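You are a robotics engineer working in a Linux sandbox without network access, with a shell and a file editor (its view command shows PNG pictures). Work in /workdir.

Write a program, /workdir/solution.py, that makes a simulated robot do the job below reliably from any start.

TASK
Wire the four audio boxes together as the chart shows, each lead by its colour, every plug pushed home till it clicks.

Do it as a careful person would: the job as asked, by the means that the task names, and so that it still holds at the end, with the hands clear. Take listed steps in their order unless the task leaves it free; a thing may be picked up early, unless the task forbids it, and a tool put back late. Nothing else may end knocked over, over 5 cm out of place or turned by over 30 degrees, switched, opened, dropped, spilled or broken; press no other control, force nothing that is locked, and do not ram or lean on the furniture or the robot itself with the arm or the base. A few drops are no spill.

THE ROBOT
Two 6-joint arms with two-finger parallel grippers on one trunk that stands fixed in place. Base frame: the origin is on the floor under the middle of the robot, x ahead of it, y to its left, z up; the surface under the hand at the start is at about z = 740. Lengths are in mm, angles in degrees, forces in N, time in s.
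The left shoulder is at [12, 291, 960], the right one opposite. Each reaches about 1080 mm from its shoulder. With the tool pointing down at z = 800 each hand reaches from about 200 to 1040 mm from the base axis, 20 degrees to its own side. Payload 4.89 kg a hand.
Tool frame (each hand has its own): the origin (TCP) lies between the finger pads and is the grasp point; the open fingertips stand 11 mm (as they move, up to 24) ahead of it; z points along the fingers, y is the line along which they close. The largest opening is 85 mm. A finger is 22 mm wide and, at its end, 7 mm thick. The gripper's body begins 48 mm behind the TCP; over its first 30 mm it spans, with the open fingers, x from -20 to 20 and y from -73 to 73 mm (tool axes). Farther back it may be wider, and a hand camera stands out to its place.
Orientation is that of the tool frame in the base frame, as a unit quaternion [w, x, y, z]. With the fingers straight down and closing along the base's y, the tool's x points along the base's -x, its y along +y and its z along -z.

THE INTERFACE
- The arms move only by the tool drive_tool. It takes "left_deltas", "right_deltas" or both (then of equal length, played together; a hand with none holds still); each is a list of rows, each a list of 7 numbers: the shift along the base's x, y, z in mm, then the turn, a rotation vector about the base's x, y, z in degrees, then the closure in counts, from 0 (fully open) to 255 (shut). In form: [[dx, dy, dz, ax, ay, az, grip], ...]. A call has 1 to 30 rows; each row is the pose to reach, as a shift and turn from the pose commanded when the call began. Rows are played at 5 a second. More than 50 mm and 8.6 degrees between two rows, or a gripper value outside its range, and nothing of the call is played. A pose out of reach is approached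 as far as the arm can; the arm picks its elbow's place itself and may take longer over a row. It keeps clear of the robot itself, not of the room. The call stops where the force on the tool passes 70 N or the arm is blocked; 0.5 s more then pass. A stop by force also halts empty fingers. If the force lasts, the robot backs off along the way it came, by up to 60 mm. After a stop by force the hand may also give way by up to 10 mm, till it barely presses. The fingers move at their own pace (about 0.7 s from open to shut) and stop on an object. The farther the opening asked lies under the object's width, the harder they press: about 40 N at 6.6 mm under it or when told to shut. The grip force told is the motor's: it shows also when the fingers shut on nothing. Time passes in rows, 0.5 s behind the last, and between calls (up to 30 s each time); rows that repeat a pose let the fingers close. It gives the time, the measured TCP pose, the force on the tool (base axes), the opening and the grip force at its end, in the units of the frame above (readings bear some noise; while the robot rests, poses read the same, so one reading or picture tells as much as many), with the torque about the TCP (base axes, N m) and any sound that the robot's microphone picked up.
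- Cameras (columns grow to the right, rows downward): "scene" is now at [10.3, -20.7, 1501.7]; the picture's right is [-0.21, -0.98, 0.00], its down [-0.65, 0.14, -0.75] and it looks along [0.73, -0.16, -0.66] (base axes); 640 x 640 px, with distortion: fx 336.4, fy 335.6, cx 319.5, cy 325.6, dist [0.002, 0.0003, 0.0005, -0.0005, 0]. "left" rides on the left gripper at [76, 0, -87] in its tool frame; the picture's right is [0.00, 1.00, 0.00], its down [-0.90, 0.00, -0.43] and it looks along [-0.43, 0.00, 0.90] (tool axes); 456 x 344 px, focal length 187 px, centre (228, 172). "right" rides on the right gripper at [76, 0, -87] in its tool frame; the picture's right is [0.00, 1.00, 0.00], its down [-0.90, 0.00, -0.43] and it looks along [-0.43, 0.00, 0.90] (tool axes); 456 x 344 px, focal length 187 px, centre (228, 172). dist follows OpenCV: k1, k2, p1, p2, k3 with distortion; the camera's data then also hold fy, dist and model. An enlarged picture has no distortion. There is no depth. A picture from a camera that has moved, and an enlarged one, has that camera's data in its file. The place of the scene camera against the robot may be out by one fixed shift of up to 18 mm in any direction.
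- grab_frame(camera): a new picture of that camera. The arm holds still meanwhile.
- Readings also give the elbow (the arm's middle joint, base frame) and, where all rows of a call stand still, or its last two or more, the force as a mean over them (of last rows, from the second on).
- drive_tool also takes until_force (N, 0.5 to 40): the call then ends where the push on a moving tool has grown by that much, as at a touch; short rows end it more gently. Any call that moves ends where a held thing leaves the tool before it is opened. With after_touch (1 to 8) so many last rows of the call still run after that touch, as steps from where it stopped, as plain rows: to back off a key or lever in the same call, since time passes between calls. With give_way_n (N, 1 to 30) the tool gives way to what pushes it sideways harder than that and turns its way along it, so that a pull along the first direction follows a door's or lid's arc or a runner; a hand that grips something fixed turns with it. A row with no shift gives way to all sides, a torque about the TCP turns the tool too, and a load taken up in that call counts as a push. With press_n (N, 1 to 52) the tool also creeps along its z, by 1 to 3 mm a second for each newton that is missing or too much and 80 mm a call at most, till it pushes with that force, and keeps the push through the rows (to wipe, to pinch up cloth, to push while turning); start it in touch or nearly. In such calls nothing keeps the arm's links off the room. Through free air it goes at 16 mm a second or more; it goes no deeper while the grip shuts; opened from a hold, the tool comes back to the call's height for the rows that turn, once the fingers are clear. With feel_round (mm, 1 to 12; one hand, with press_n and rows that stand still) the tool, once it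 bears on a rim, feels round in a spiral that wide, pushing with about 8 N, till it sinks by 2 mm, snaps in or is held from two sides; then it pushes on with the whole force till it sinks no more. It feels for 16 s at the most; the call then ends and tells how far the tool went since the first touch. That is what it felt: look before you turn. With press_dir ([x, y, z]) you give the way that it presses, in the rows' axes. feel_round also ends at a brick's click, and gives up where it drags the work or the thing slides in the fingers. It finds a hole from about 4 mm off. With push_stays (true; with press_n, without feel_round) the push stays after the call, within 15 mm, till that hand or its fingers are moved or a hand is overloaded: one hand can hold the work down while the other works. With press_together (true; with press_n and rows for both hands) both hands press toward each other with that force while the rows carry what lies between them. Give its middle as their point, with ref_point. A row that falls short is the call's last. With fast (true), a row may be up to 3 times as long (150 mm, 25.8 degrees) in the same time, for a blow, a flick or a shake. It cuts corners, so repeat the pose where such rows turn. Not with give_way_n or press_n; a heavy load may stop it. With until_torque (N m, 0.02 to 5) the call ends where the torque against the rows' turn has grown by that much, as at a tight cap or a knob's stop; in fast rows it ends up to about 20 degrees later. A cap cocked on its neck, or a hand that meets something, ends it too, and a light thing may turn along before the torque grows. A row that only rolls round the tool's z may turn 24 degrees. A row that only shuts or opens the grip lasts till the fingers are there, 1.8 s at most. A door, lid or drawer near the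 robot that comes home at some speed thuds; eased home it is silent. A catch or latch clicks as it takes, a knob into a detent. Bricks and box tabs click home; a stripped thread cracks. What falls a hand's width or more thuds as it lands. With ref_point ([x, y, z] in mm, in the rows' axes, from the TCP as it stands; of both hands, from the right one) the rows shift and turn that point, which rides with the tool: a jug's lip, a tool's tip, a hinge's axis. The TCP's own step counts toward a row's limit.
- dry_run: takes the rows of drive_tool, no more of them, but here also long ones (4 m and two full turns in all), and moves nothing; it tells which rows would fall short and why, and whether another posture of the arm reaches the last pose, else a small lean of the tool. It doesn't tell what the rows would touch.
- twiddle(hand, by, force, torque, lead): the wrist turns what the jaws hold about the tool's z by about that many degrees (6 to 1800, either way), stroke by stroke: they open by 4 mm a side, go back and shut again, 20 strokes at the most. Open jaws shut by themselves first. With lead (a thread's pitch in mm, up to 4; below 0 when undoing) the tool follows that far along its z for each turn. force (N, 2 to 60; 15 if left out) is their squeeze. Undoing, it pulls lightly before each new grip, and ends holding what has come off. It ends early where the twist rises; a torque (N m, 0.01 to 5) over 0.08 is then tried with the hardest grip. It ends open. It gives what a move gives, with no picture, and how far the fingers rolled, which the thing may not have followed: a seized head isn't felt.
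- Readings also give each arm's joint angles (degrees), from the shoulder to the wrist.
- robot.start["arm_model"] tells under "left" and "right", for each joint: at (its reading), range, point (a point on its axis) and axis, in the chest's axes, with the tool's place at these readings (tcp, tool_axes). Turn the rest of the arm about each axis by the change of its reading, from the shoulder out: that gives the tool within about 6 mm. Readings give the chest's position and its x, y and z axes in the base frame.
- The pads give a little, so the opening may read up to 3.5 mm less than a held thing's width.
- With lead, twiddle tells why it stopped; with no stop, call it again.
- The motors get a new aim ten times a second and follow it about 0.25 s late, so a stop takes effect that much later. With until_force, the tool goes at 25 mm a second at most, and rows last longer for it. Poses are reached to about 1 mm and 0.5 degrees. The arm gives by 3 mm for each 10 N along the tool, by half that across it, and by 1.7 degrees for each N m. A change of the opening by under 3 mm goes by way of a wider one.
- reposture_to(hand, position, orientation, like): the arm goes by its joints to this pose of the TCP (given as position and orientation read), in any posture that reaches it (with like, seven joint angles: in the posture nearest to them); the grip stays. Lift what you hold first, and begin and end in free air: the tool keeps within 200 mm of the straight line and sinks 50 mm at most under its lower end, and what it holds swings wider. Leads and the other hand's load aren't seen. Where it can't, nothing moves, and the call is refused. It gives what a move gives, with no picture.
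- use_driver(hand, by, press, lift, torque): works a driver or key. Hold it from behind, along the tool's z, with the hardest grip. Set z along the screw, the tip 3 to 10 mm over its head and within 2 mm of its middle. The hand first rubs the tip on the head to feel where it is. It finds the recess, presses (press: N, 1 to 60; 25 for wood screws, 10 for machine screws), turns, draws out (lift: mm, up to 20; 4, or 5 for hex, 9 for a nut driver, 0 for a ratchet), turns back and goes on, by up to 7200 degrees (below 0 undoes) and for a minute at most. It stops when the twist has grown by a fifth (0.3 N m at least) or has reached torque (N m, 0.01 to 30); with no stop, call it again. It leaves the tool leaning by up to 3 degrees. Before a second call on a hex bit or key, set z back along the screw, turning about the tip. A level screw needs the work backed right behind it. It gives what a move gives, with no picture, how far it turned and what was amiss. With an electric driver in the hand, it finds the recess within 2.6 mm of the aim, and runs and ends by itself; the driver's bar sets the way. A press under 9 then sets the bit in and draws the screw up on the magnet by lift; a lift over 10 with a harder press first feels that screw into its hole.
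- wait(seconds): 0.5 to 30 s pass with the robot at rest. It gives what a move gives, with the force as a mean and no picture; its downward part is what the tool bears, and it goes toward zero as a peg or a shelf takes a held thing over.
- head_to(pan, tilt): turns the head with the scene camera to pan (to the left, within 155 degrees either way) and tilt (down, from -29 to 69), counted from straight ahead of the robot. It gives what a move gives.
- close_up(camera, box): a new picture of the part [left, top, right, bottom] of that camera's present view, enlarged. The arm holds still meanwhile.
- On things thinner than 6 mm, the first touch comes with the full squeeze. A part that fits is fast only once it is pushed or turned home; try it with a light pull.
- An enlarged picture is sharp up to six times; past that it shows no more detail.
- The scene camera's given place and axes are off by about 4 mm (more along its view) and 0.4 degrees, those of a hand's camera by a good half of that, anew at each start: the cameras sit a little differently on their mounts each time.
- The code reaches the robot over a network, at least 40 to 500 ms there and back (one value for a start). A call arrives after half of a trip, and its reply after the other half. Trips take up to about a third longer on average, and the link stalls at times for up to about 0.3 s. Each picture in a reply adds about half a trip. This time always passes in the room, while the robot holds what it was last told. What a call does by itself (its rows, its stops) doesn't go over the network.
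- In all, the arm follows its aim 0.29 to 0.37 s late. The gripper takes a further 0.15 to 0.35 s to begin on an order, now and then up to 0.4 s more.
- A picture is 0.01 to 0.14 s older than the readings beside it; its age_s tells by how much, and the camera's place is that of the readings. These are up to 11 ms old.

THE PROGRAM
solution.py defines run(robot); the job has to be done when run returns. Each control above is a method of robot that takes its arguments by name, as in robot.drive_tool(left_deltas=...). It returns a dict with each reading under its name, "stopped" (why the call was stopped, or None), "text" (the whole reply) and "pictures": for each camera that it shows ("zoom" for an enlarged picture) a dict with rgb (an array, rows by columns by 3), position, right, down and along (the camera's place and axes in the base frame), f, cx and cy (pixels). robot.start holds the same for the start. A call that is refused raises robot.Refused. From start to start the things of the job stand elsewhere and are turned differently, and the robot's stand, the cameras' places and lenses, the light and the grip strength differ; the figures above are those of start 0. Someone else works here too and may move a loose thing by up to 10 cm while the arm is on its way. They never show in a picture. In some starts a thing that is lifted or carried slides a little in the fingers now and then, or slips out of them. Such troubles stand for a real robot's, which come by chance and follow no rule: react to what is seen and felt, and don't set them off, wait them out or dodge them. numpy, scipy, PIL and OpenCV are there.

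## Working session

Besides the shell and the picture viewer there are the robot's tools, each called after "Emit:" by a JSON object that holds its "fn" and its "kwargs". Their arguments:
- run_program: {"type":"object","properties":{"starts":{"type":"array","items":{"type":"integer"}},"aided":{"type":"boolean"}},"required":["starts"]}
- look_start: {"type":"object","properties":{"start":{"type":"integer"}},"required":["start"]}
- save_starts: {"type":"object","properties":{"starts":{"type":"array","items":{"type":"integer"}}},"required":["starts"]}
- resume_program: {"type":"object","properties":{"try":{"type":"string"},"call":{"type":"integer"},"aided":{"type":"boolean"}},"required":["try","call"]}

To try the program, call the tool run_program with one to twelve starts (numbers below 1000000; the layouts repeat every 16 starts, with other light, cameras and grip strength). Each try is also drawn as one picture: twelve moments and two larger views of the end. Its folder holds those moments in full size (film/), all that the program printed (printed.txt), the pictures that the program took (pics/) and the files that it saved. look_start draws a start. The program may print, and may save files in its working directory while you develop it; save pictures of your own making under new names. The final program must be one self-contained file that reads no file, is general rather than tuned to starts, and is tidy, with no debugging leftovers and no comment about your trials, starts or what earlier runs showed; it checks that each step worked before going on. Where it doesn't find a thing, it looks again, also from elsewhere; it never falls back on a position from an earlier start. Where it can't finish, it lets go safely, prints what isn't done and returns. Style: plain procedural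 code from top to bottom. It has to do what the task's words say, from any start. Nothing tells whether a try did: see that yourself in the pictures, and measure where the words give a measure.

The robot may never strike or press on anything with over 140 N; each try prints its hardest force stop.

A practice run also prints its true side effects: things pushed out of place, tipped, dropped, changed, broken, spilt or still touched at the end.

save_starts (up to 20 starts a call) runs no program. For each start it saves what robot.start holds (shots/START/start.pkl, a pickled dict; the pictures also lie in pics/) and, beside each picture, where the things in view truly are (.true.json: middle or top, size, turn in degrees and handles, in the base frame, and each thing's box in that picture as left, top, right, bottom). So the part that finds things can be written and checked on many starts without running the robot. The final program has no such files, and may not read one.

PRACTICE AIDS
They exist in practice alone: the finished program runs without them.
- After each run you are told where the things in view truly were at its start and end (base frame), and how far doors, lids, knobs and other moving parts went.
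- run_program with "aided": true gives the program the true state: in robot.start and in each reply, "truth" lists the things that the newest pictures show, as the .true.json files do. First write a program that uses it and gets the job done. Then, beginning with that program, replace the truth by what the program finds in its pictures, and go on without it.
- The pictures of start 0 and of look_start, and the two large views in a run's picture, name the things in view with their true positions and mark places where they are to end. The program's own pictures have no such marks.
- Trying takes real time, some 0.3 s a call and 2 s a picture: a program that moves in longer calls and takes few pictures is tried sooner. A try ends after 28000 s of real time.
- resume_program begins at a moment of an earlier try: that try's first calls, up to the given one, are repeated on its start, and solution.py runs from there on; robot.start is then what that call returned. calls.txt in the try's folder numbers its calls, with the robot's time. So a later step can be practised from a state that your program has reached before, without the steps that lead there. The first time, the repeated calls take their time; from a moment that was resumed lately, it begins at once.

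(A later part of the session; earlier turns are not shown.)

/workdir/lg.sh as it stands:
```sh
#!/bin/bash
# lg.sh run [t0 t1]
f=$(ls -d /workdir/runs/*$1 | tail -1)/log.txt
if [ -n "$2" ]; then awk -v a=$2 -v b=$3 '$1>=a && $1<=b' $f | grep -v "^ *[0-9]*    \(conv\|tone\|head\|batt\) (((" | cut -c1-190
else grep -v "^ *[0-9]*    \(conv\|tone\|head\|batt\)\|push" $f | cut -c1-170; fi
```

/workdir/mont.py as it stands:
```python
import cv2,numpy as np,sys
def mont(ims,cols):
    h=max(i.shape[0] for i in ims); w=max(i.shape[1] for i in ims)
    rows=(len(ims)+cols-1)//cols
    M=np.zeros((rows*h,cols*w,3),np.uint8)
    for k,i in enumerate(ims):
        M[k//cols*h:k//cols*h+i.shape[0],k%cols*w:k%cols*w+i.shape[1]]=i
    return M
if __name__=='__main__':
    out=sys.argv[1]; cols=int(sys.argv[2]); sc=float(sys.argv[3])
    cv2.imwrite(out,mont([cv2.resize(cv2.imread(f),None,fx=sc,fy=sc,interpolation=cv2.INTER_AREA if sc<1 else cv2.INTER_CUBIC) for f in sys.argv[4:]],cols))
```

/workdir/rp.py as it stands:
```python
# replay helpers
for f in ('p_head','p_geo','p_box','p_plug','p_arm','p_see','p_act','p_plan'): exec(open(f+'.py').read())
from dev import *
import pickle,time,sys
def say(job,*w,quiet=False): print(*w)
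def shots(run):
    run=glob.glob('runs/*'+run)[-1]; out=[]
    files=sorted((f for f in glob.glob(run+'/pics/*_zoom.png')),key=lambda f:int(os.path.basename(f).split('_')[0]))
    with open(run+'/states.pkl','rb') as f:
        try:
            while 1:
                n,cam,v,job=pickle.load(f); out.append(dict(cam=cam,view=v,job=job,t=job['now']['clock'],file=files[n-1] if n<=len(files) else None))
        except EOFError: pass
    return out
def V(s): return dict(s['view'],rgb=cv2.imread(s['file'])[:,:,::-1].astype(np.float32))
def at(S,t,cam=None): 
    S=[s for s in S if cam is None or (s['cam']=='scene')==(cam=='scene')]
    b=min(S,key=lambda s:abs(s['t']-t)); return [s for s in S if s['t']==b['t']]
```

Emit:
{"fn": "run_program", "kwargs": {"starts": [81,82,83,85,86,87,88,90,91,94,95,80]}}

```text
start 81: the program ran to its end; ended at 2036 s after 773 calls; force stops 0; side effects: none; picture: runs/020_start81/film.png
truly, at the start (base frame, mm): white signal lead middle [690.0, -82.0, 744.0]; white jack plug middle [797.0, -72.0, 746.0], turned -95.0 degrees; white jack plug middle [792.0, -116.0, 746.0], turned -98.0 degrees; red signal lead middle [821.0, 75.0, 743.0]; red jack plug middle [911.0, 14.0, 746.0], turned -136.0 degrees; red jack plug middle [879.0, -16.0, 746.0], turned -136.0 degrees; white signal lead middle [569.0, -120.0, 744.0]; white jack plug middle [646.0, -191.0, 746.0], turned -144.0 degrees; white jack plug middle [618.0, -216.0, 746.0], turned -144.0 degrees; red signal lead middle [653.0, -58.0, 745.0]; red jack plug middle [729.0, -136.0, 747.0], turned -144.0 degrees; red jack plug middle [691.0, -157.0, 747.0], turned -149.0 degrees; yellow power lead middle [441.0, -316.0, 742.0]; yellow power plug middle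 [546.0, -366.0, 746.0], turned -126.0 degrees; yellow power plug middle [520.0, -401.0, 746.0], turned -126.0 degrees; yellow power lead middle [583.0, -191.0, 742.0]
truly, at the end (base frame, mm): white signal lead middle [824.0, -114.0, 754.0]; white jack plug middle [847.0, -159.0, 766.0], turned -134.0 degrees; white jack plug middle [935.0, -69.0, 766.0], turned -137.0 degrees; red signal lead middle [824.0, -39.0, 746.0]; red jack plug middle [908.0, -92.0, 766.0], turned -139.0 degrees; red jack plug middle [920.0, -54.0, 746.0], turned -91.0 degrees; white signal lead middle [720.0, -191.0, 764.0]; white jack plug middle [796.0, -209.0, 766.0], turned -135.0 degrees; white jack plug middle [687.0, -317.0, 766.0], turned -136.0 degrees; red signal lead middle [707.0, -218.0, 763.0]; red jack plug middle [771.0, -235.0, 766.0], turned -135.0 degrees; red jack plug middle [662.0, -343.0, 766.0], turned -137.0 degrees; yellow power lead middle [508.0, -326.0, 752.0]; yellow power plug middle [629.0, -361.0, 766.0], turned -135.0 degrees; yellow power plug middle [543.0, -449.0, 766.0], turned -135.0 degrees; yellow power lead middle [587.0, -269.0, 752.0]
Not finished, as a plug could not be put in. No plug has clicked home in: tone control socket 2.

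start 82: the program ran to its end; ended at 886 s after 463 calls; force stops 0; side effects: none; picture: runs/020_start82/film.png
truly, at the start (base frame, mm): white signal lead middle [797.0, 38.0, 743.0]; white jack plug middle [860.0, -49.0, 746.0], turned -156.0 degrees; white jack plug middle [819.0, -67.0, 746.0], turned -156.0 degrees; red signal lead middle [891.0, 147.0, 743.0]; red jack plug middle [945.0, 54.0, 746.0], turned -162.0 degrees; red jack plug middle [903.0, 40.0, 746.0], turned -162.0 degrees; white signal lead middle [617.0, -146.0, 743.0]; white jack plug middle [706.0, -206.0, 746.0], turned -136.0 degrees; white jack plug middle [675.0, -236.0, 746.0], turned -136.0 degrees; red signal lead middle [724.0, -62.0, 743.0]; red jack plug middle [797.0, -142.0, 746.0], turned -150.0 degrees; red jack plug middle [759.0, -164.0, 746.0], turned -150.0 degrees; yellow power lead middle [405.0, -287.0, 742.0]; yellow power plug middle [520.0, -305.0, 746.0], turned -109.0 degrees; yellow power plug middle [506.0, -346.0, 746.0], turned -109.0 degrees; yellow power lead middle [544.0, -82.0, 743.0]
truly, at the end (base frame, mm): white signal lead middle [847.0, -21.0, 754.0]; white jack plug middle [969.0, -38.0, 766.0], turned -135.0 degrees; white jack plug middle [882.0, -123.0, 766.0], turned -135.0 degrees; red signal lead middle [834.0, -30.0, 755.0]; red jack plug middle [943.0, -64.0, 766.0], turned -135.0 degrees; red jack plug middle [857.0, -149.0, 766.0], turned -135.0 degrees; white signal lead middle [701.0, -171.0, 755.0]; white jack plug middle [831.0, -173.0, 766.0], turned -134.0 degrees; white jack plug middle [722.0, -283.0, 766.0], turned -135.0 degrees; red signal lead middle [685.0, -184.0, 752.0]; red jack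 plug middle [806.0, -200.0, 766.0], turned -135.0 degrees; red jack plug middle [698.0, -309.0, 766.0], turned -135.0 degrees; yellow power lead middle [542.0, -279.0, 752.0]; yellow power plug middle [664.0, -326.0, 766.0], turned -135.0 degrees; yellow power plug middle [563.0, -401.0, 766.0], turned -137.0 degrees; yellow power lead middle [636.0, -216.0, 755.0]
All twelve plugs have clicked and are seen home.

start 83: the program ran to its end; ended at 840 s after 411 calls; force stops 0; side effects: none; picture: runs/020_start83/film.png
truly, at the start (base frame, mm): white signal lead middle [760.0, -34.0, 743.0]; white jack plug middle [844.0, -100.0, 746.0], turned -140.0 degrees; white jack plug middle [810.0, -128.0, 746.0], turned -140.0 degrees; red signal lead middle [838.0, 42.0, 743.0]; red jack plug middle [906.0, -41.0, 746.0], turned -152.0 degrees; red jack plug middle [867.0, -61.0, 746.0], turned -152.0 degrees; white signal lead middle [619.0, -207.0, 744.0]; white jack plug middle [707.0, -277.0, 746.0], turned -139.0 degrees; white jack plug middle [666.0, -298.0, 747.0], turned -138.0 degrees; red signal lead middle [718.0, -116.0, 743.0]; red jack plug middle [773.0, -209.0, 746.0], turned -161.0 degrees; red jack plug middle [731.0, -223.0, 746.0], turned -161.0 degrees; yellow power lead middle [485.0, -367.0, 742.0]; yellow power plug middle [563.0, -453.0, 746.0], turned -149.0 degrees; yellow power plug middle [526.0, -476.0, 746.0], turned -149.0 degrees; yellow power lead middle [554.0, -213.0, 744.0]
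truly, at the end (base frame, mm): white signal lead middle [835.0, -76.0, 754.0]; white jack plug middle [956.0, -90.0, 766.0], turned -131.0 degrees; white jack plug middle [873.0, -182.0, 766.0], turned -135.0 degrees; red signal lead middle [823.0, -86.0, 755.0]; red jack plug middle [932.0, -117.0, 766.0], turned -132.0 degrees; red jack plug middle [847.0, -207.0, 766.0], turned -135.0 degrees; white signal lead middle [706.0, -241.0, 763.0]; white jack plug middle [822.0, -232.0, 766.0], turned 45.0 degrees; white jack plug middle [722.0, -352.0, 766.0], turned 45.0 degrees; red signal lead middle [676.0, -252.0, 754.0]; red jack plug middle [796.0, -258.0, 766.0], turned -135.0 degrees; red jack plug middle [697.0, -379.0, 766.0], turned -135.0 degrees; yellow power lead middle [544.0, -361.0, 753.0]; yellow power plug middle [665.0, -397.0, 766.0], turned -135.0 degrees; yellow power plug middle [578.0, -483.0, 766.0], turned -135.0 degrees; yellow power lead middle [638.0, -292.0, 754.0]
All twelve plugs have clicked and are seen home.

start 85: the program ran to its end; ended at 791 s after 445 calls; force stops 0; side effects: none; picture: runs/020_start85/film.png
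truly, at the start (base frame, mm): white signal lead middle [752.0, 41.0, 743.0]; white jack plug middle [842.0, -14.0, 747.0], turned -134.0 degrees; white jack plug middle [814.0, -48.0, 746.0], turned -132.0 degrees; red signal lead middle [795.0, 44.0, 744.0]; red jack plug middle [902.0, 55.0, 746.0], turned -96.0 degrees; red jack plug middle [898.0, 10.0, 746.0], turned -96.0 degrees; white signal lead middle [631.0, -96.0, 743.0]; white jack plug middle [701.0, -178.0, 746.0], turned -151.0 degrees; white jack plug middle [662.0, -199.0, 746.0], turned -151.0 degrees; red signal lead middle [689.0, -30.0, 743.0]; red jack plug middle [762.0, -109.0, 746.0], turned -149.0 degrees; red jack plug middle [724.0, -132.0, 746.0], turned -149.0 degrees; yellow power lead middle [434.0, -313.0, 742.0]; yellow power plug middle [550.0, -324.0, 746.0], turned -106.0 degrees; yellow power plug middle [538.0, -366.0, 746.0], turned -106.0 degrees; yellow power lead middle [565.0, -227.0, 742.0]
truly, at the end (base frame, mm): white signal lead middle [863.0, -12.0, 756.0]; white jack plug middle [883.0, -123.0, 766.0], turned -135.0 degrees; white jack plug middle [961.0, -20.0, 766.0], turned -139.0 degrees; red signal lead middle [824.0, -28.0, 752.0]; red jack plug middle [934.0, -43.0, 766.0], turned -139.0 degrees; red jack plug middle [857.0, -148.0, 766.0], turned -135.0 degrees; white signal lead middle [707.0, -162.0, 754.0]; white jack plug middle [832.0, -174.0, 766.0], turned -135.0 degrees; white jack plug middle [723.0, -283.0, 766.0], turned -135.0 degrees; red signal lead middle [683.0, -184.0, 753.0]; red jack plug middle [806.0, -200.0, 766.0], turned -135.0 degrees; red jack plug middle [696.0, -308.0, 766.0], turned -135.0 degrees; yellow power lead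 middle [544.0, -290.0, 752.0]; yellow power plug middle [664.0, -327.0, 765.0], turned -134.0 degrees; yellow power plug middle [579.0, -413.0, 766.0], turned -135.0 degrees; yellow power lead middle [620.0, -235.0, 754.0]
All twelve plugs have clicked and are seen home.

start 86: the program ran to its end; ended at 784 s after 388 calls; force stops 0; side effects: none; picture: runs/020_start86/film.png
truly, at the start (base frame, mm): white signal lead middle [616.0, 22.0, 743.0]; white jack plug middle [717.0, -15.0, 746.0], turned -122.0 degrees; white jack plug middle [693.0, -52.0, 746.0], turned -122.0 degrees; red signal lead middle [682.0, 137.0, 743.0]; red jack plug middle [773.0, 80.0, 746.0], turned -134.0 degrees; red jack plug middle [743.0, 49.0, 746.0], turned -134.0 degrees; white signal lead middle [534.0, -100.0, 743.0]; white jack plug middle [605.0, -181.0, 746.0], turned -151.0 degrees; white jack plug middle [567.0, -202.0, 746.0], turned -151.0 degrees; red signal lead middle [575.0, -30.0, 743.0]; red jack plug middle [669.0, -83.0, 746.0], turned -132.0 degrees; red jack plug middle [640.0, -116.0, 746.0], turned -131.0 degrees; yellow power lead middle [268.0, -203.0, 742.0]; yellow power plug middle [384.0, -215.0, 746.0], turned -107.0 degrees; yellow power plug middle [371.0, -257.0, 746.0], turned -107.0 degrees; yellow power lead middle [425.0, -138.0, 742.0]
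truly, at the end (base frame, mm): white signal lead middle [742.0, 18.0, 753.0]; white jack plug middle [862.0, -2.0, 766.0], turned -135.0 degrees; white jack plug middle [776.0, -88.0, 766.0], turned -135.0 degrees; red signal lead middle [730.0, 8.0, 755.0]; red jack plug middle [837.0, -28.0, 766.0], turned -135.0 degrees; red jack plug middle [751.0, -113.0, 766.0], turned -135.0 degrees; white signal lead middle [595.0, -135.0, 755.0]; white jack plug middle [725.0, -139.0, 766.0], turned -135.0 degrees; white jack plug middle [616.0, -248.0, 766.0], turned -134.0 degrees; red signal lead middle [579.0, -147.0, 754.0]; red jack plug middle [700.0, -164.0, 766.0], turned -135.0 degrees; red jack plug middle [590.0, -273.0, 766.0], turned -135.0 degrees; yellow power lead middle [439.0, -243.0, 753.0]; yellow power plug middle [558.0, -292.0, 766.0], turned -135.0 degrees; yellow power plug middle [462.0, -366.0, 766.0], turned -141.0 degrees; yellow power lead middle [539.0, -181.0, 754.0]
All twelve plugs have clicked and are seen home.

start 87: the program ran to its end; ended at 1066 s after 486 calls; force stops 0; side effects: none; picture: runs/020_start87/film.png
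truly, at the start (base frame, mm): white signal lead middle [665.0, -101.0, 743.0]; white jack plug middle [767.0, -132.0, 746.0], turned -119.0 degrees; white jack plug middle [746.0, -170.0, 746.0], turned -119.0 degrees; red signal lead middle [831.0, 16.0, 743.0]; red jack plug middle [906.0, -62.0, 746.0], turned -148.0 degrees; red jack plug middle [868.0, -85.0, 746.0], turned -148.0 degrees; white signal lead middle [529.0, -206.0, 743.0]; white jack plug middle [629.0, -244.0, 746.0], turned -123.0 degrees; white jack plug middle [605.0, -281.0, 746.0], turned -123.0 degrees; red signal lead middle [651.0, -170.0, 743.0]; red jack plug middle [741.0, -229.0, 746.0], turned -135.0 degrees; red jack plug middle [710.0, -260.0, 746.0], turned -135.0 degrees; yellow power lead middle [362.0, -349.0, 742.0]; yellow power plug middle [471.0, -391.0, 746.0], turned -122.0 degrees; yellow power plug middle [447.0, -428.0, 746.0], turned -122.0 degrees; yellow power lead middle [494.0, -350.0, 742.0]
truly, at the end (base frame, mm): white signal lead middle [812.0, -120.0, 754.0]; white jack plug middle [935.0, -132.0, 766.0], turned -133.0 degrees; white jack plug middle [848.0, -229.0, 766.0], turned -135.0 degrees; red signal lead middle [800.0, -131.0, 755.0]; red jack plug middle [909.0, -157.0, 766.0], turned -133.0 degrees; red jack plug middle [823.0, -255.0, 766.0], turned -136.0 degrees; white signal lead middle [667.0, -264.0, 753.0]; white jack plug middle [796.0, -280.0, 766.0], turned -135.0 degrees; white jack plug middle [681.0, -378.0, 766.0], turned -135.0 degrees; red signal lead middle [653.0, -279.0, 755.0]; red jack plug middle [771.0, -305.0, 766.0], turned -135.0 degrees; red jack plug middle [656.0, -404.0, 766.0], turned -135.0 degrees; yellow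 power lead middle [500.0, -396.0, 753.0]; yellow power plug middle [622.0, -422.0, 766.0], turned -134.0 degrees; yellow power plug middle [543.0, -519.0, 766.0], turned -135.0 degrees; yellow power lead middle [586.0, -340.0, 754.0]
All twelve plugs have clicked and are seen home.

start 88: the program ran to its end; ended at 907 s after 479 calls; force stops 0; side effects: none; picture: runs/020_start88/film.png
truly, at the start (base frame, mm): white signal lead middle [745.0, 28.0, 743.0]; white jack plug middle [834.0, -32.0, 746.0], turned -135.0 degrees; white jack plug middle [803.0, -63.0, 746.0], turned -135.0 degrees; red signal lead middle [800.0, 124.0, 743.0]; red jack plug middle [882.0, 53.0, 746.0], turned -143.0 degrees; red jack plug middle [847.0, 26.0, 746.0], turned -143.0 degrees; white signal lead middle [584.0, -118.0, 744.0]; white jack plug middle [676.0, -175.0, 746.0], turned -134.0 degrees; white jack plug middle [643.0, -206.0, 746.0], turned -137.0 degrees; red signal lead middle [654.0, -37.0, 743.0]; red jack plug middle [749.0, -88.0, 746.0], turned -130.0 degrees; red jack plug middle [721.0, -122.0, 746.0], turned -130.0 degrees; yellow power lead middle [499.0, -284.0, 742.0]; yellow power plug middle [567.0, -378.0, 746.0], turned -155.0 degrees; yellow power plug middle [527.0, -397.0, 746.0], turned -155.0 degrees; yellow power lead middle [589.0, -159.0, 744.0]
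truly, at the end (base frame, mm): white signal lead middle [838.0, -3.0, 754.0]; white jack plug middle [963.0, -28.0, 766.0], turned -133.0 degrees; white jack plug middle [866.0, -108.0, 766.0], turned -132.0 degrees; red signal lead middle [826.0, -16.0, 756.0]; red jack plug middle [937.0, -53.0, 766.0], turned -134.0 degrees; red jack plug middle [842.0, -135.0, 766.0], turned -132.0 degrees; white signal lead middle [687.0, -174.0, 756.0]; white jack plug middle [817.0, -161.0, 766.0], turned -132.0 degrees; white jack plug middle [719.0, -274.0, 766.0], turned -139.0 degrees; red signal lead middle [675.0, -172.0, 754.0]; red jack plug middle [793.0, -188.0, 766.0], turned -132.0 degrees; red jack plug middle [693.0, -299.0, 766.0], turned -139.0 degrees; yellow power lead middle [540.0, -287.0, 751.0]; yellow power plug middle [659.0, -315.0, 766.0], turned -138.0 degrees; yellow power plug middle [578.0, -413.0, 766.0], turned -135.0 degrees; yellow power lead middle [635.0, -240.0, 761.0]
All twelve plugs have clicked and are seen home.

start 90: the program ran to its end; ended at 921 s after 499 calls; force stops 0; side effects: none; picture: runs/020_start90/film.png
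truly, at the start (base frame, mm): white signal lead middle [765.0, -16.0, 743.0]; white jack plug middle [860.0, -66.0, 746.0], turned -130.0 degrees; white jack plug middle [831.0, -100.0, 746.0], turned -130.0 degrees; red signal lead middle [826.0, 19.0, 743.0]; red jack plug middle [931.0, -3.0, 746.0], turned -114.0 degrees; red jack plug middle [913.0, -44.0, 746.0], turned -114.0 degrees; white signal lead middle [637.0, -135.0, 743.0]; white jack plug middle [729.0, -190.0, 746.0], turned -133.0 degrees; white jack plug middle [699.0, -223.0, 746.0], turned -133.0 degrees; red signal lead middle [719.0, -127.0, 743.0]; red jack plug middle [822.0, -159.0, 746.0], turned -119.0 degrees; red jack plug middle [800.0, -198.0, 746.0], turned -119.0 degrees; yellow power lead middle [504.0, -245.0, 755.0]; yellow power plug middle [571.0, -339.0, 746.0], turned -156.0 degrees; yellow power plug middle [533.0, -353.0, 746.0], turned -157.0 degrees; yellow power lead middle [566.0, -204.0, 742.0]
truly, at the end (base frame, mm): white signal lead middle [893.0, -40.0, 755.0]; white jack plug middle [1007.0, -67.0, 766.0], turned -139.0 degrees; white jack plug middle [918.0, -158.0, 766.0], turned -135.0 degrees; red signal lead middle [873.0, -75.0, 761.0]; red jack plug middle [891.0, -183.0, 766.0], turned -135.0 degrees; red jack plug middle [980.0, -90.0, 766.0], turned -139.0 degrees; white signal lead middle [734.0, -190.0, 754.0]; white jack plug middle [866.0, -209.0, 766.0], turned -135.0 degrees; white jack plug middle [743.0, -300.0, 766.0], turned -135.0 degrees; red signal lead middle [722.0, -202.0, 755.0]; red jack plug middle [842.0, -235.0, 766.0], turned -135.0 degrees; red jack plug middle [718.0, -325.0, 766.0], turned -136.0 degrees; yellow power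 lead middle [563.0, -315.0, 757.0]; yellow power plug middle [685.0, -343.0, 766.0], turned -119.0 degrees; yellow power plug middle [602.0, -438.0, 766.0], turned -135.0 degrees; yellow power lead middle [651.0, -262.0, 761.0]
All twelve plugs have clicked and are seen home.

start 91: the program ran to its end; ended at 1106 s after 549 calls; force stops 0; side effects: none; picture: runs/020_start91/film.png
truly, at the start (base frame, mm): white signal lead middle [713.0, 38.0, 744.0]; white jack plug middle [806.0, -15.0, 746.0], turned -130.0 degrees; white jack plug middle [776.0, -49.0, 746.0], turned -132.0 degrees; red signal lead middle [767.0, 108.0, 743.0]; red jack plug middle [866.0, 66.0, 746.0], turned -125.0 degrees; red jack plug middle [840.0, 30.0, 746.0], turned -125.0 degrees; white signal lead middle [553.0, -39.0, 743.0]; white jack plug middle [642.0, -99.0, 746.0], turned -136.0 degrees; white jack plug middle [610.0, -130.0, 746.0], turned -136.0 degrees; red signal lead middle [677.0, 13.0, 744.0]; red jack plug middle [741.0, -72.0, 747.0], turned -154.0 degrees; red jack plug middle [700.0, -94.0, 746.0], turned -158.0 degrees; yellow power lead middle [420.0, -152.0, 744.0]; yellow power plug middle [488.0, -242.0, 746.0], turned -154.0 degrees; yellow power plug middle [453.0, -267.0, 746.0], turned -151.0 degrees; yellow power lead middle [437.0, -123.0, 744.0]
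truly, at the end (base frame, mm): white signal lead middle [799.0, -25.0, 761.0]; white jack plug middle [915.0, 15.0, 766.0], turned -129.0 degrees; white jack plug middle [848.0, -88.0, 766.0], turned -135.0 degrees; red signal lead middle [779.0, 1.0, 755.0]; red jack plug middle [892.0, -13.0, 766.0], turned -130.0 degrees; red jack plug middle [822.0, -114.0, 766.0], turned -135.0 degrees; white signal lead middle [665.0, -158.0, 756.0]; white jack plug middle [797.0, -139.0, 766.0], turned -134.0 degrees; white jack plug middle [688.0, -247.0, 766.0], turned -135.0 degrees; red signal lead middle [689.0, -142.0, 760.0]; red jack plug middle [771.0, -164.0, 766.0], turned -136.0 degrees; red jack plug middle [663.0, -273.0, 766.0], turned -136.0 degrees; yellow power lead middle [509.0, -254.0, 752.0]; yellow power plug middle [630.0, -291.0, 766.0], turned -135.0 degrees; yellow power plug middle [543.0, -377.0, 766.0], turned -136.0 degrees; yellow power lead middle [610.0, -195.0, 759.0]
All twelve plugs have clicked and are seen home.

start 94: the program ran to its end; ended at 1130 s after 503 calls; force stops 0; side effects: none; picture: runs/020_start94/film.png
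truly, at the start (base frame, mm): white signal lead middle [654.0, 5.0, 743.0]; white jack plug middle [733.0, -68.0, 746.0], turned -145.0 degrees; white jack plug middle [697.0, -94.0, 746.0], turned -145.0 degrees; red signal lead middle [756.0, 83.0, 743.0]; red jack plug middle [846.0, 24.0, 746.0], turned -135.0 degrees; red jack plug middle [815.0, -7.0, 746.0], turned -135.0 degrees; white signal lead middle [523.0, -154.0, 743.0]; white jack plug middle [600.0, -229.0, 746.0], turned -146.0 degrees; white jack plug middle [563.0, -254.0, 746.0], turned -146.0 degrees; red signal lead middle [537.0, -76.0, 743.0]; red jack plug middle [626.0, -137.0, 746.0], turned -136.0 degrees; red jack plug middle [595.0, -167.0, 746.0], turned -136.0 degrees; yellow power lead middle [348.0, -334.0, 742.0]; yellow power plug middle [462.0, -357.0, 746.0], turned -112.0 degrees; yellow power plug middle [445.0, -397.0, 746.0], turned -112.0 degrees; yellow power lead middle [406.0, -224.0, 742.0]
truly, at the end (base frame, mm): white signal lead middle [747.0, -30.0, 753.0]; white jack plug middle [863.0, -73.0, 766.0], turned -135.0 degrees; white jack plug middle [761.0, -141.0, 766.0], turned -137.0 degrees; red signal lead middle [745.0, -108.0, 762.0]; red jack plug middle [837.0, -98.0, 766.0], turned -135.0 degrees; red jack plug middle [736.0, -166.0, 766.0], turned -137.0 degrees; white signal lead middle [589.0, -194.0, 755.0]; white jack plug middle [709.0, -191.0, 766.0], turned -137.0 degrees; white jack plug middle [617.0, -319.0, 766.0], turned -135.0 degrees; red signal lead middle [566.0, -215.0, 753.0]; red jack plug middle [683.0, -215.0, 766.0], turned -137.0 degrees; red jack plug middle [592.0, -344.0, 766.0], turned -135.0 degrees; yellow power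 lead middle [439.0, -318.0, 752.0]; yellow power plug middle [559.0, -363.0, 766.0], turned -134.0 degrees; yellow power plug middle [470.0, -438.0, 766.0], turned -138.0 degrees; yellow power lead middle [504.0, -255.0, 752.0]
All twelve plugs have clicked and are seen home.

start 95: the program ran to its end; ended at 1250 s after 609 calls; force stops 0; side effects: none; picture: runs/020_start95/film.png
truly, at the start (base frame, mm): white signal lead middle [735.0, -113.0, 743.0]; white jack plug middle [840.0, -135.0, 746.0], turned -113.0 degrees; white jack plug middle [821.0, -175.0, 746.0], turned -117.0 degrees; red signal lead middle [840.0, -32.0, 743.0]; red jack plug middle [943.0, -64.0, 746.0], turned -119.0 degrees; red jack plug middle [921.0, -103.0, 746.0], turned -119.0 degrees; white signal lead middle [601.0, -225.0, 745.0]; white jack plug middle [697.0, -253.0, 748.0], turned 80.0 degrees; white jack plug middle [679.0, -295.0, 746.0], turned 43.0 degrees; red signal lead middle [651.0, -199.0, 747.0]; red jack plug middle [755.0, -211.0, 747.0], turned 88.0 degrees; red jack plug middle [741.0, -247.0, 747.0], turned 57.0 degrees; yellow power lead middle [446.0, -374.0, 742.0]; yellow power plug middle [559.0, -402.0, 746.0], turned -115.0 degrees; yellow power plug middle [540.0, -442.0, 746.0], turned -115.0 degrees; yellow power lead middle [516.0, -295.0, 742.0]
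truly, at the end (base frame, mm): white signal lead middle [886.0, -113.0, 753.0]; white jack plug middle [1004.0, -144.0, 766.0], turned -135.0 degrees; white jack plug middle [913.0, -218.0, 766.0], turned -137.0 degrees; red signal lead middle [873.0, -123.0, 755.0]; red jack plug middle [978.0, -168.0, 766.0], turned -136.0 degrees; red jack plug middle [886.0, -241.0, 766.0], turned -138.0 degrees; white signal lead middle [748.0, -267.0, 763.0]; white jack plug middle [859.0, -266.0, 766.0], turned 43.0 degrees; white jack plug middle [758.0, -389.0, 766.0], turned 45.0 degrees; red signal lead middle [711.0, -286.0, 759.0]; red jack plug middle [732.0, -413.0, 766.0], turned 45.0 degrees; red jack plug middle [833.0, -290.0, 766.0], turned 42.0 degrees; yellow power lead middle [579.0, -397.0, 753.0]; yellow power plug middle [700.0, -433.0, 766.0], turned -135.0 degrees; yellow power plug middle [614.0, -519.0, 766.0], turned -135.0 degrees; yellow power lead middle [660.0, -326.0, 751.0]
All twelve plugs have clicked and are seen home.

start 80: the program ran to its end; ended at 1991 s after 841 calls; force stops 0; side effects: none; picture: runs/020_start80/film.png
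truly, at the start (base frame, mm): white signal lead middle [778.0, -10.0, 743.0]; white jack plug middle [856.0, -83.0, 746.0], turned -145.0 degrees; white jack plug middle [820.0, -109.0, 746.0], turned -145.0 degrees; red signal lead middle [775.0, 75.0, 743.0]; red jack plug middle [869.0, 23.0, 746.0], turned -131.0 degrees; red jack plug middle [841.0, -11.0, 746.0], turned -131.0 degrees; white signal lead middle [595.0, -138.0, 744.0]; white jack plug middle [697.0, -184.0, 746.0], turned -124.0 degrees; white jack plug middle [664.0, -214.0, 746.0], turned -123.0 degrees; red signal lead middle [694.0, -88.0, 743.0]; red jack plug middle [780.0, -153.0, 746.0], turned -139.0 degrees; red jack plug middle [746.0, -182.0, 746.0], turned -139.0 degrees; yellow power lead middle [481.0, -248.0, 742.0]; yellow power plug middle [544.0, -346.0, 746.0], turned -158.0 degrees; yellow power plug middle [503.0, -362.0, 746.0], turned -158.0 degrees; yellow power lead middle [506.0, -111.0, 742.0]
truly, at the end (base frame, mm): white signal lead middle [843.0, -16.0, 755.0]; white jack plug middle [964.0, -28.0, 766.0], turned -132.0 degrees; white jack plug middle [882.0, -123.0, 766.0], turned -135.0 degrees; red signal lead middle [833.0, -25.0, 753.0]; red jack plug middle [940.0, -54.0, 766.0], turned -132.0 degrees; red jack plug middle [856.0, -148.0, 766.0], turned -135.0 degrees; white signal lead middle [616.0, -220.0, 752.0]; white jack plug middle [703.0, -179.0, 747.0], turned -89.0 degrees; white jack plug middle [721.0, -282.0, 766.0], turned -134.0 degrees; red signal lead middle [682.0, -186.0, 755.0]; red jack plug middle [806.0, -200.0, 766.0], turned -135.0 degrees; red jack plug middle [697.0, -309.0, 766.0], turned -135.0 degrees; yellow power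 lead middle [543.0, -277.0, 752.0]; yellow power plug middle [664.0, -327.0, 766.0], turned -134.0 degrees; yellow power plug middle [564.0, -397.0, 766.0], turned -139.0 degrees; yellow power lead middle [616.0, -225.0, 755.0]
Not finished, as a plug could not be put in. No plug has clicked home in: tone control socket 3.
```

```bash
cd /workdir && ./lg.sh 020_start81 | awk '$1>700' | grep -v "order\|survey" | cut -c1-150 | head -120
```

```text
 707   soft 11.2 19.8
 709   grip [ 0.  0. 22.  0.] short 0.2 w 11.2
 723   box (([-0. ,  0.5,  0.1]), ([0.4, 0. ]))
 723   held [ 0.4 -0.1  0.6] [-0.  0. -1.] 1.0 1
 729   in 2.1 [-2.0, 0.0, 1.5]
 733   home True [1.  0.6 0. ] 8
 749 white s,d,yaw -26 132 83 -> ('tone control', 0) ['right', 22, 0, 680, 7]
 761   look [-0.5  0.   0.9] z 7.9 dyaw 0 tilt 3 sc 2.05 fit 1.0
 767   grip [ 0.  0. 24.  0.] short 2.6 w 24.1
 782 white s,d,yaw -27 93 85 -> ('converter', 0) ['right', 22, 10, 758, 7]
 796   look [-1.9 -1.4  0.6] z 7.6 dyaw 1 tilt 3 sc 2.05 fit 1.0
 804   soft 13.8 17.4
 806   grip [ 0.  0. 24.  0.] short 0.2 w 13.8
 822   box (([ 0. ,  0.5, -1.1]), ([0.8, 0.1]))
 822   held [ 0.2 -0.6  0.3] [-0. -1. -1.] 0.96 1
 831   in 18.1 [-5.0, 6.4, 2.1]
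 837   home True [ 1.   0.3 -0.2] 9
 855 white s,d,yaw 17 179 175 -> ('tone control', 0) ['right', 22, 0, 680, 7]
 871   look [-0.3  0.6  0.9] z 7.9 dyaw -2 tilt 0 sc 2.05 fit 0.98
 880   soft 13.1 11.7
 882   grip [ 0.  0. 24.  0.] short -0.5 w 13.1
 896   box (([ 0.4, -0.3,  0.2]), ([0.7, 0.2, 0.1, 0.2, 0. ]))
 896   held [ 0.3 -0.3 -0.6] [1. 2. 2.] 0.96 1
 905   in 18.2 [-5.7, 4.2, 0.2]
 911   home True [-0.1  0.4  0. ] 13
 928 red s,d,yaw -238 91 1 -> ('converter', 1) ['left', 35, 0, 752, 8]
 939   look [ 1.5  1.3 -1.7] z 5.3 dyaw -2 tilt 2 sc 2.05 fit 0.96
 948   soft 12.7 12.6
 950   grip [ 0.  0. 24.  0.] short 1.5 w 12.7
 963   box (([ 2.2, -0.7,  0.1]), ([0. , 0.5]))
 963   held [-0.7 -0.   0.4] [-0.  0. -0.] 1.0 1
 972   in 17.6 [-6.0, 4.1, -0.3]
 976   home True [-1.8  0.3  0.5] 8
 993 red s,d,yaw -195 40 47 -> ('tone control', 1) ['right', 35, 0, 723, -12]
1005   look [-0.8 -0.6 -1.3] z 5.7 dyaw 1 tilt 2 sc 1.36 fit 0.8
1005   blocked False [645.   -5.   20.4   0. ] -6.3
1025   draw cord 0 157 75 to -182 77 short -0.1 w 2.7
1041 red s,d,yaw -177 30 -151 -> ('tone control', 1) None
1065    stop: row 8 (right hand): the force on the tool changed by as much as was asked; the  {'until_force': 5}
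1065    touch [-0.2  0.   3. ]
1074    stop: row 3 (right hand): the force on the tool changed by as much as was asked; the  {'until_force': 3.5}
1074   draw pin 0 1159 33 to -210 48 short 2.7 w 3.7
1090 red s,d,yaw -182 31 -145 -> ('tone control', 1) None
1121    stop: row 3 (right hand): the force on the tool changed by as much as was asked; the  {'until_force': 3.5}
1121   draw pin 0 1281 33 to -238 36 short -0.4 w 2.9
1189 red s,d,yaw -190 33 -139 -> ('tone control', 1) None
1206    off [-51.   4.  73.] 
1207    off [-58.   5.  84.] 
1207   draw cord 0 1127 135 to -219 58 short 101.9 w 12.5
1274 red s,d,yaw -189 33 -133 -> ('tone control', 1) None
1287    off [-51.  -2.  72.] 
1289    off [-58.  -1.  83.] 
1289   draw cord 0 975 135 to -215 61 short 100.4 w 12.9
1356 red s,d,yaw -189 33 -135 -> ('tone control', 1) None
1370    off [-50.   2.  73.] 
1371    off [-57.   3.  84.] 
1371   draw cord 0 1001 135 to -216 60 short 101.1 w 12.7
1438 red s,d,yaw -189 33 -135 -> ('tone control', 1) None
1453    off [-51.   1.  73.] 
1454    off [-58.   2.  84.] 
1454   draw cord 0 1047 135 to -226 43 short 101.0 w 12.9
1519 red s,d,yaw -189 33 -135 -> ('tone control', 1) None
1533    off [-51.  -0.  74.] 
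1535    off [-58.   1.  85.] 
1535   draw cord 0 1064 135 to -216 60 short 102.0 w 12.9
1601 red s,d,yaw -189 33 -135 -> ('tone control', 1) None
1615    off [-51.   1.  74.] 
1616    off [-58.   2.  85.] 
1616   draw cord 0 1089 135 to -216 60 short 102.1 w 12.8
1680 red s,d,yaw -189 33 -135 -> ('tone control', 1) None
1694    off [-51.  -0.  72.] 
1696    off [-58.   1.  83.] 
1696   draw cord 0 1117 135 to -226 43 short 100.6 w 12.9
1762 red s,d,yaw -189 33 -135 -> ('tone control', 1) None
1776    off [-50.   3.  72.] 
1778    off [-57.   3.  84.] 
1778   draw cord 0 1149 135 to -226 43 short 100.5 w 12.7
1843 red s,d,yaw -189 33 -135 -> ('tone control', 1) None
1858    off [-51.   1.  74.] 
1860    off [-58.   2.  85.] 
1860   draw cord 0 1154 135 to -216 60 short 101.8 w 12.7
1925 red s,d,yaw -189 33 -135 -> ('tone control', 1) None
1939    off [-51.   2.  73.] 
1941    off [-58.   2.  84.] 
1941   draw cord 0 1198 135 to -226 43 short 101.0 w 12.7
2006 red s,d,yaw -189 33 -133 -> ('tone control', 1) None
2021    off [-50.   2.  72.] 
2022    off [-57.   2.  82.] 
2022   draw cord 0 1180 135 to -215 61 short 98.8 w 12.6
2036 troubles [0, 1, 0, 14, 0, 1, 0, 1, 0, 1, 0, 0]
```

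View /workdir/runs/020_start90/film.png

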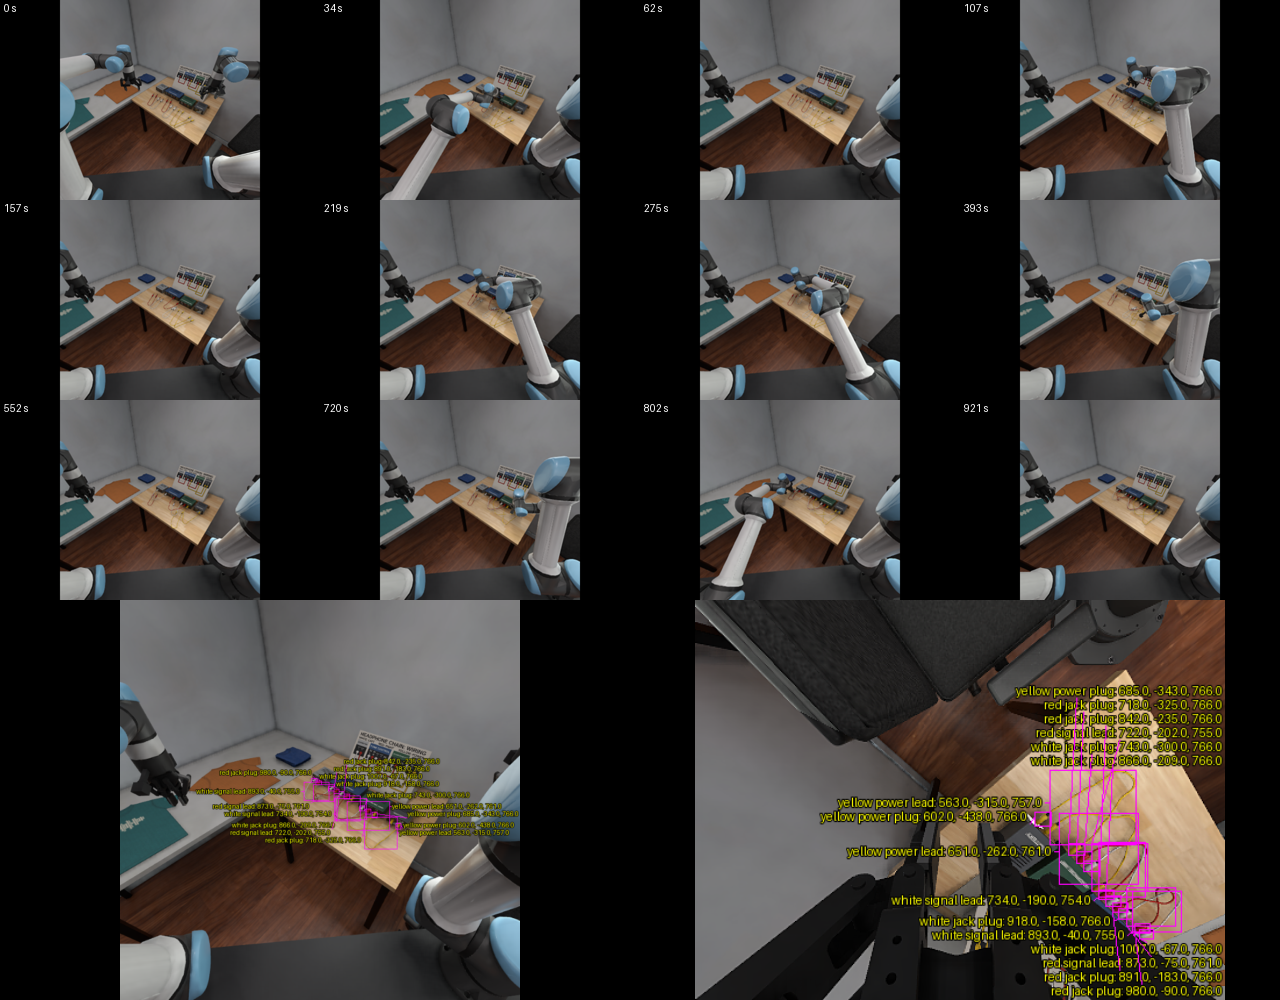

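```bash
cd /workdir && cat pics.py ph.py zz.py; ls runs/020_start90/pics | tail -5; ./lg.sh 020_start90 | grep -A12 "headphone amp', 2" | cut -c1-150
```

```text
import sys,re,glob,os,cv2,numpy as np
from mont import mont
# pics.py run t0 t1 [cols] [scale] [filter]
run=glob.glob('runs/*'+sys.argv[1])[-1]; t0,t1=float(sys.argv[2]),float(sys.argv[3])
cols=int(sys.argv[4]) if len(sys.argv)>4 else 4; sc=float(sys.argv[5]) if len(sys.argv)>5 else 1
ts=[float(l.split()[1]) for l in open(run+'/calls.txt') if 'close_up' in l or 'grab_frame' in l]
ns=[int(os.path.basename(f).split('_')[0]) for f in glob.glob(run+'/pics/*.png')]
T=dict(zip(sorted(n for n in ns if n),ts))
ims=[]
for f in sorted(glob.glob(run+'/pics/*.png')):
    n=int(os.path.basename(f).split('_')[0])
    if t0<=T.get(n,-1)<=t1:
        im=cv2.imread(f)
        if len(sys.argv)>6 and (sys.argv[6]=='s')!=(im.shape[0]==640): continue
        k=456*sc/im.shape[1]; im=cv2.resize(im,None,fx=k,fy=k,interpolation=cv2.INTER_AREA)
        cv2.putText(im,f'{n} t={T[n]:.0f}',(4,16),0,.55,(255,0,255),2); ims.append(im)
print(len(ims)); cv2.imwrite('v/a.png',mont(ims[:24],cols))
# ph.py run t[s|h][k] ... : chosen pictures; s2 = third scene picture of that survey
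import sys,re
from rp import *
from mont import mont
S=shots(sys.argv[1]); ims=[]
for a in sys.argv[2:]:
    m=re.match(r'(\d+)([sh])(\d*)',a); L=at(S,int(m[1]),'scene' if m[2]=='s' else 'hand'); s=L[min(int(m[3] or 0),len(L)-1)]
    im=cv2.imread(s['file'])
    if m[2]=='s': im=im[80:563]
    im=cv2.resize(im,(456,344),interpolation=cv2.INTER_AREA); cv2.putText(im,f"{sys.argv[1][-2:]} t={s['t']:.0f}",(4,16),0,.6,(255,0,255),2); ims.append(im)
cv2.imwrite('v/a.png',mont(ims,3 if len(ims) in(3,5,6,9) else 4))
import cv2,glob,sys
from mont import mont
f=sorted(glob.glob(sorted(glob.glob('runs/*'))[-1]+'/pics/*zoom.png'))
ims=[cv2.imread(x) for x in f]
ims=[i for i in ims if i.shape[0]!=640][:12]
cv2.imwrite('v/a.png',mont(ims,3 if len(ims)<7 else 4))
549_zoom.png
550_zoom.json
550_zoom.png
551_zoom.json
551_zoom.png
 324 yellow s,d,yaw 300 124 -9 -> ('headphone amp', 2) ['right', 22, 0, 466, 7]
 334   look [ 0.7 -0.5 -1.8] z 4.2 dyaw 0 tilt 4 sc 1.77 fit 0.88
 340   soft 11.4 6.9
 342   grip [ 0.  0. 22.  0.] short -0.5 w 11.4
 353   box (([-0.7,  0.4,  0. ]), ([1. , 0. , 0.3]))
 353   held [-0.4  0.   1.7] [-1.  1. -2.] 0.96 1
 357   in 2.1 [0.0, 2.1, -1.4]
 361   home True [ 1.1  0.7 -0.3] 8
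 375 survey 5 [('r', 2.0), ('y', 2.0), ('w', 1.8), ('y', 1.5), ('y', 1.5), ('w', 1.4)]
 375   ends [ 1.  2. 12.] [ 3. 26. 40.]
 375 yellow s,d,yaw 336 135 -41 -> ('battery', 1) ['right', 22, 0, 406, 7]
 384   look [-0.3 -0.3 -1.2] z 4.8 dyaw 0 tilt 5 sc 1.59 fit 0.78
 391   soft 11.2 15.1
```

```bash
cd /workdir && python - <<'E'
import cv2,glob
from mont import mont
ims=[]
for r,ns in (('020_start90',(550,551)),):
    for n in ns: ims.append(cv2.imread(f'runs/{r}/pics/{n}_zoom.png')[150:520])
cv2.imwrite('v/b.png',mont(ims,2))
E
python ph.py 020_start81 928s1 993s1 1005h 1041s1 1090s1 1189s1
```

```text
(no output)
```

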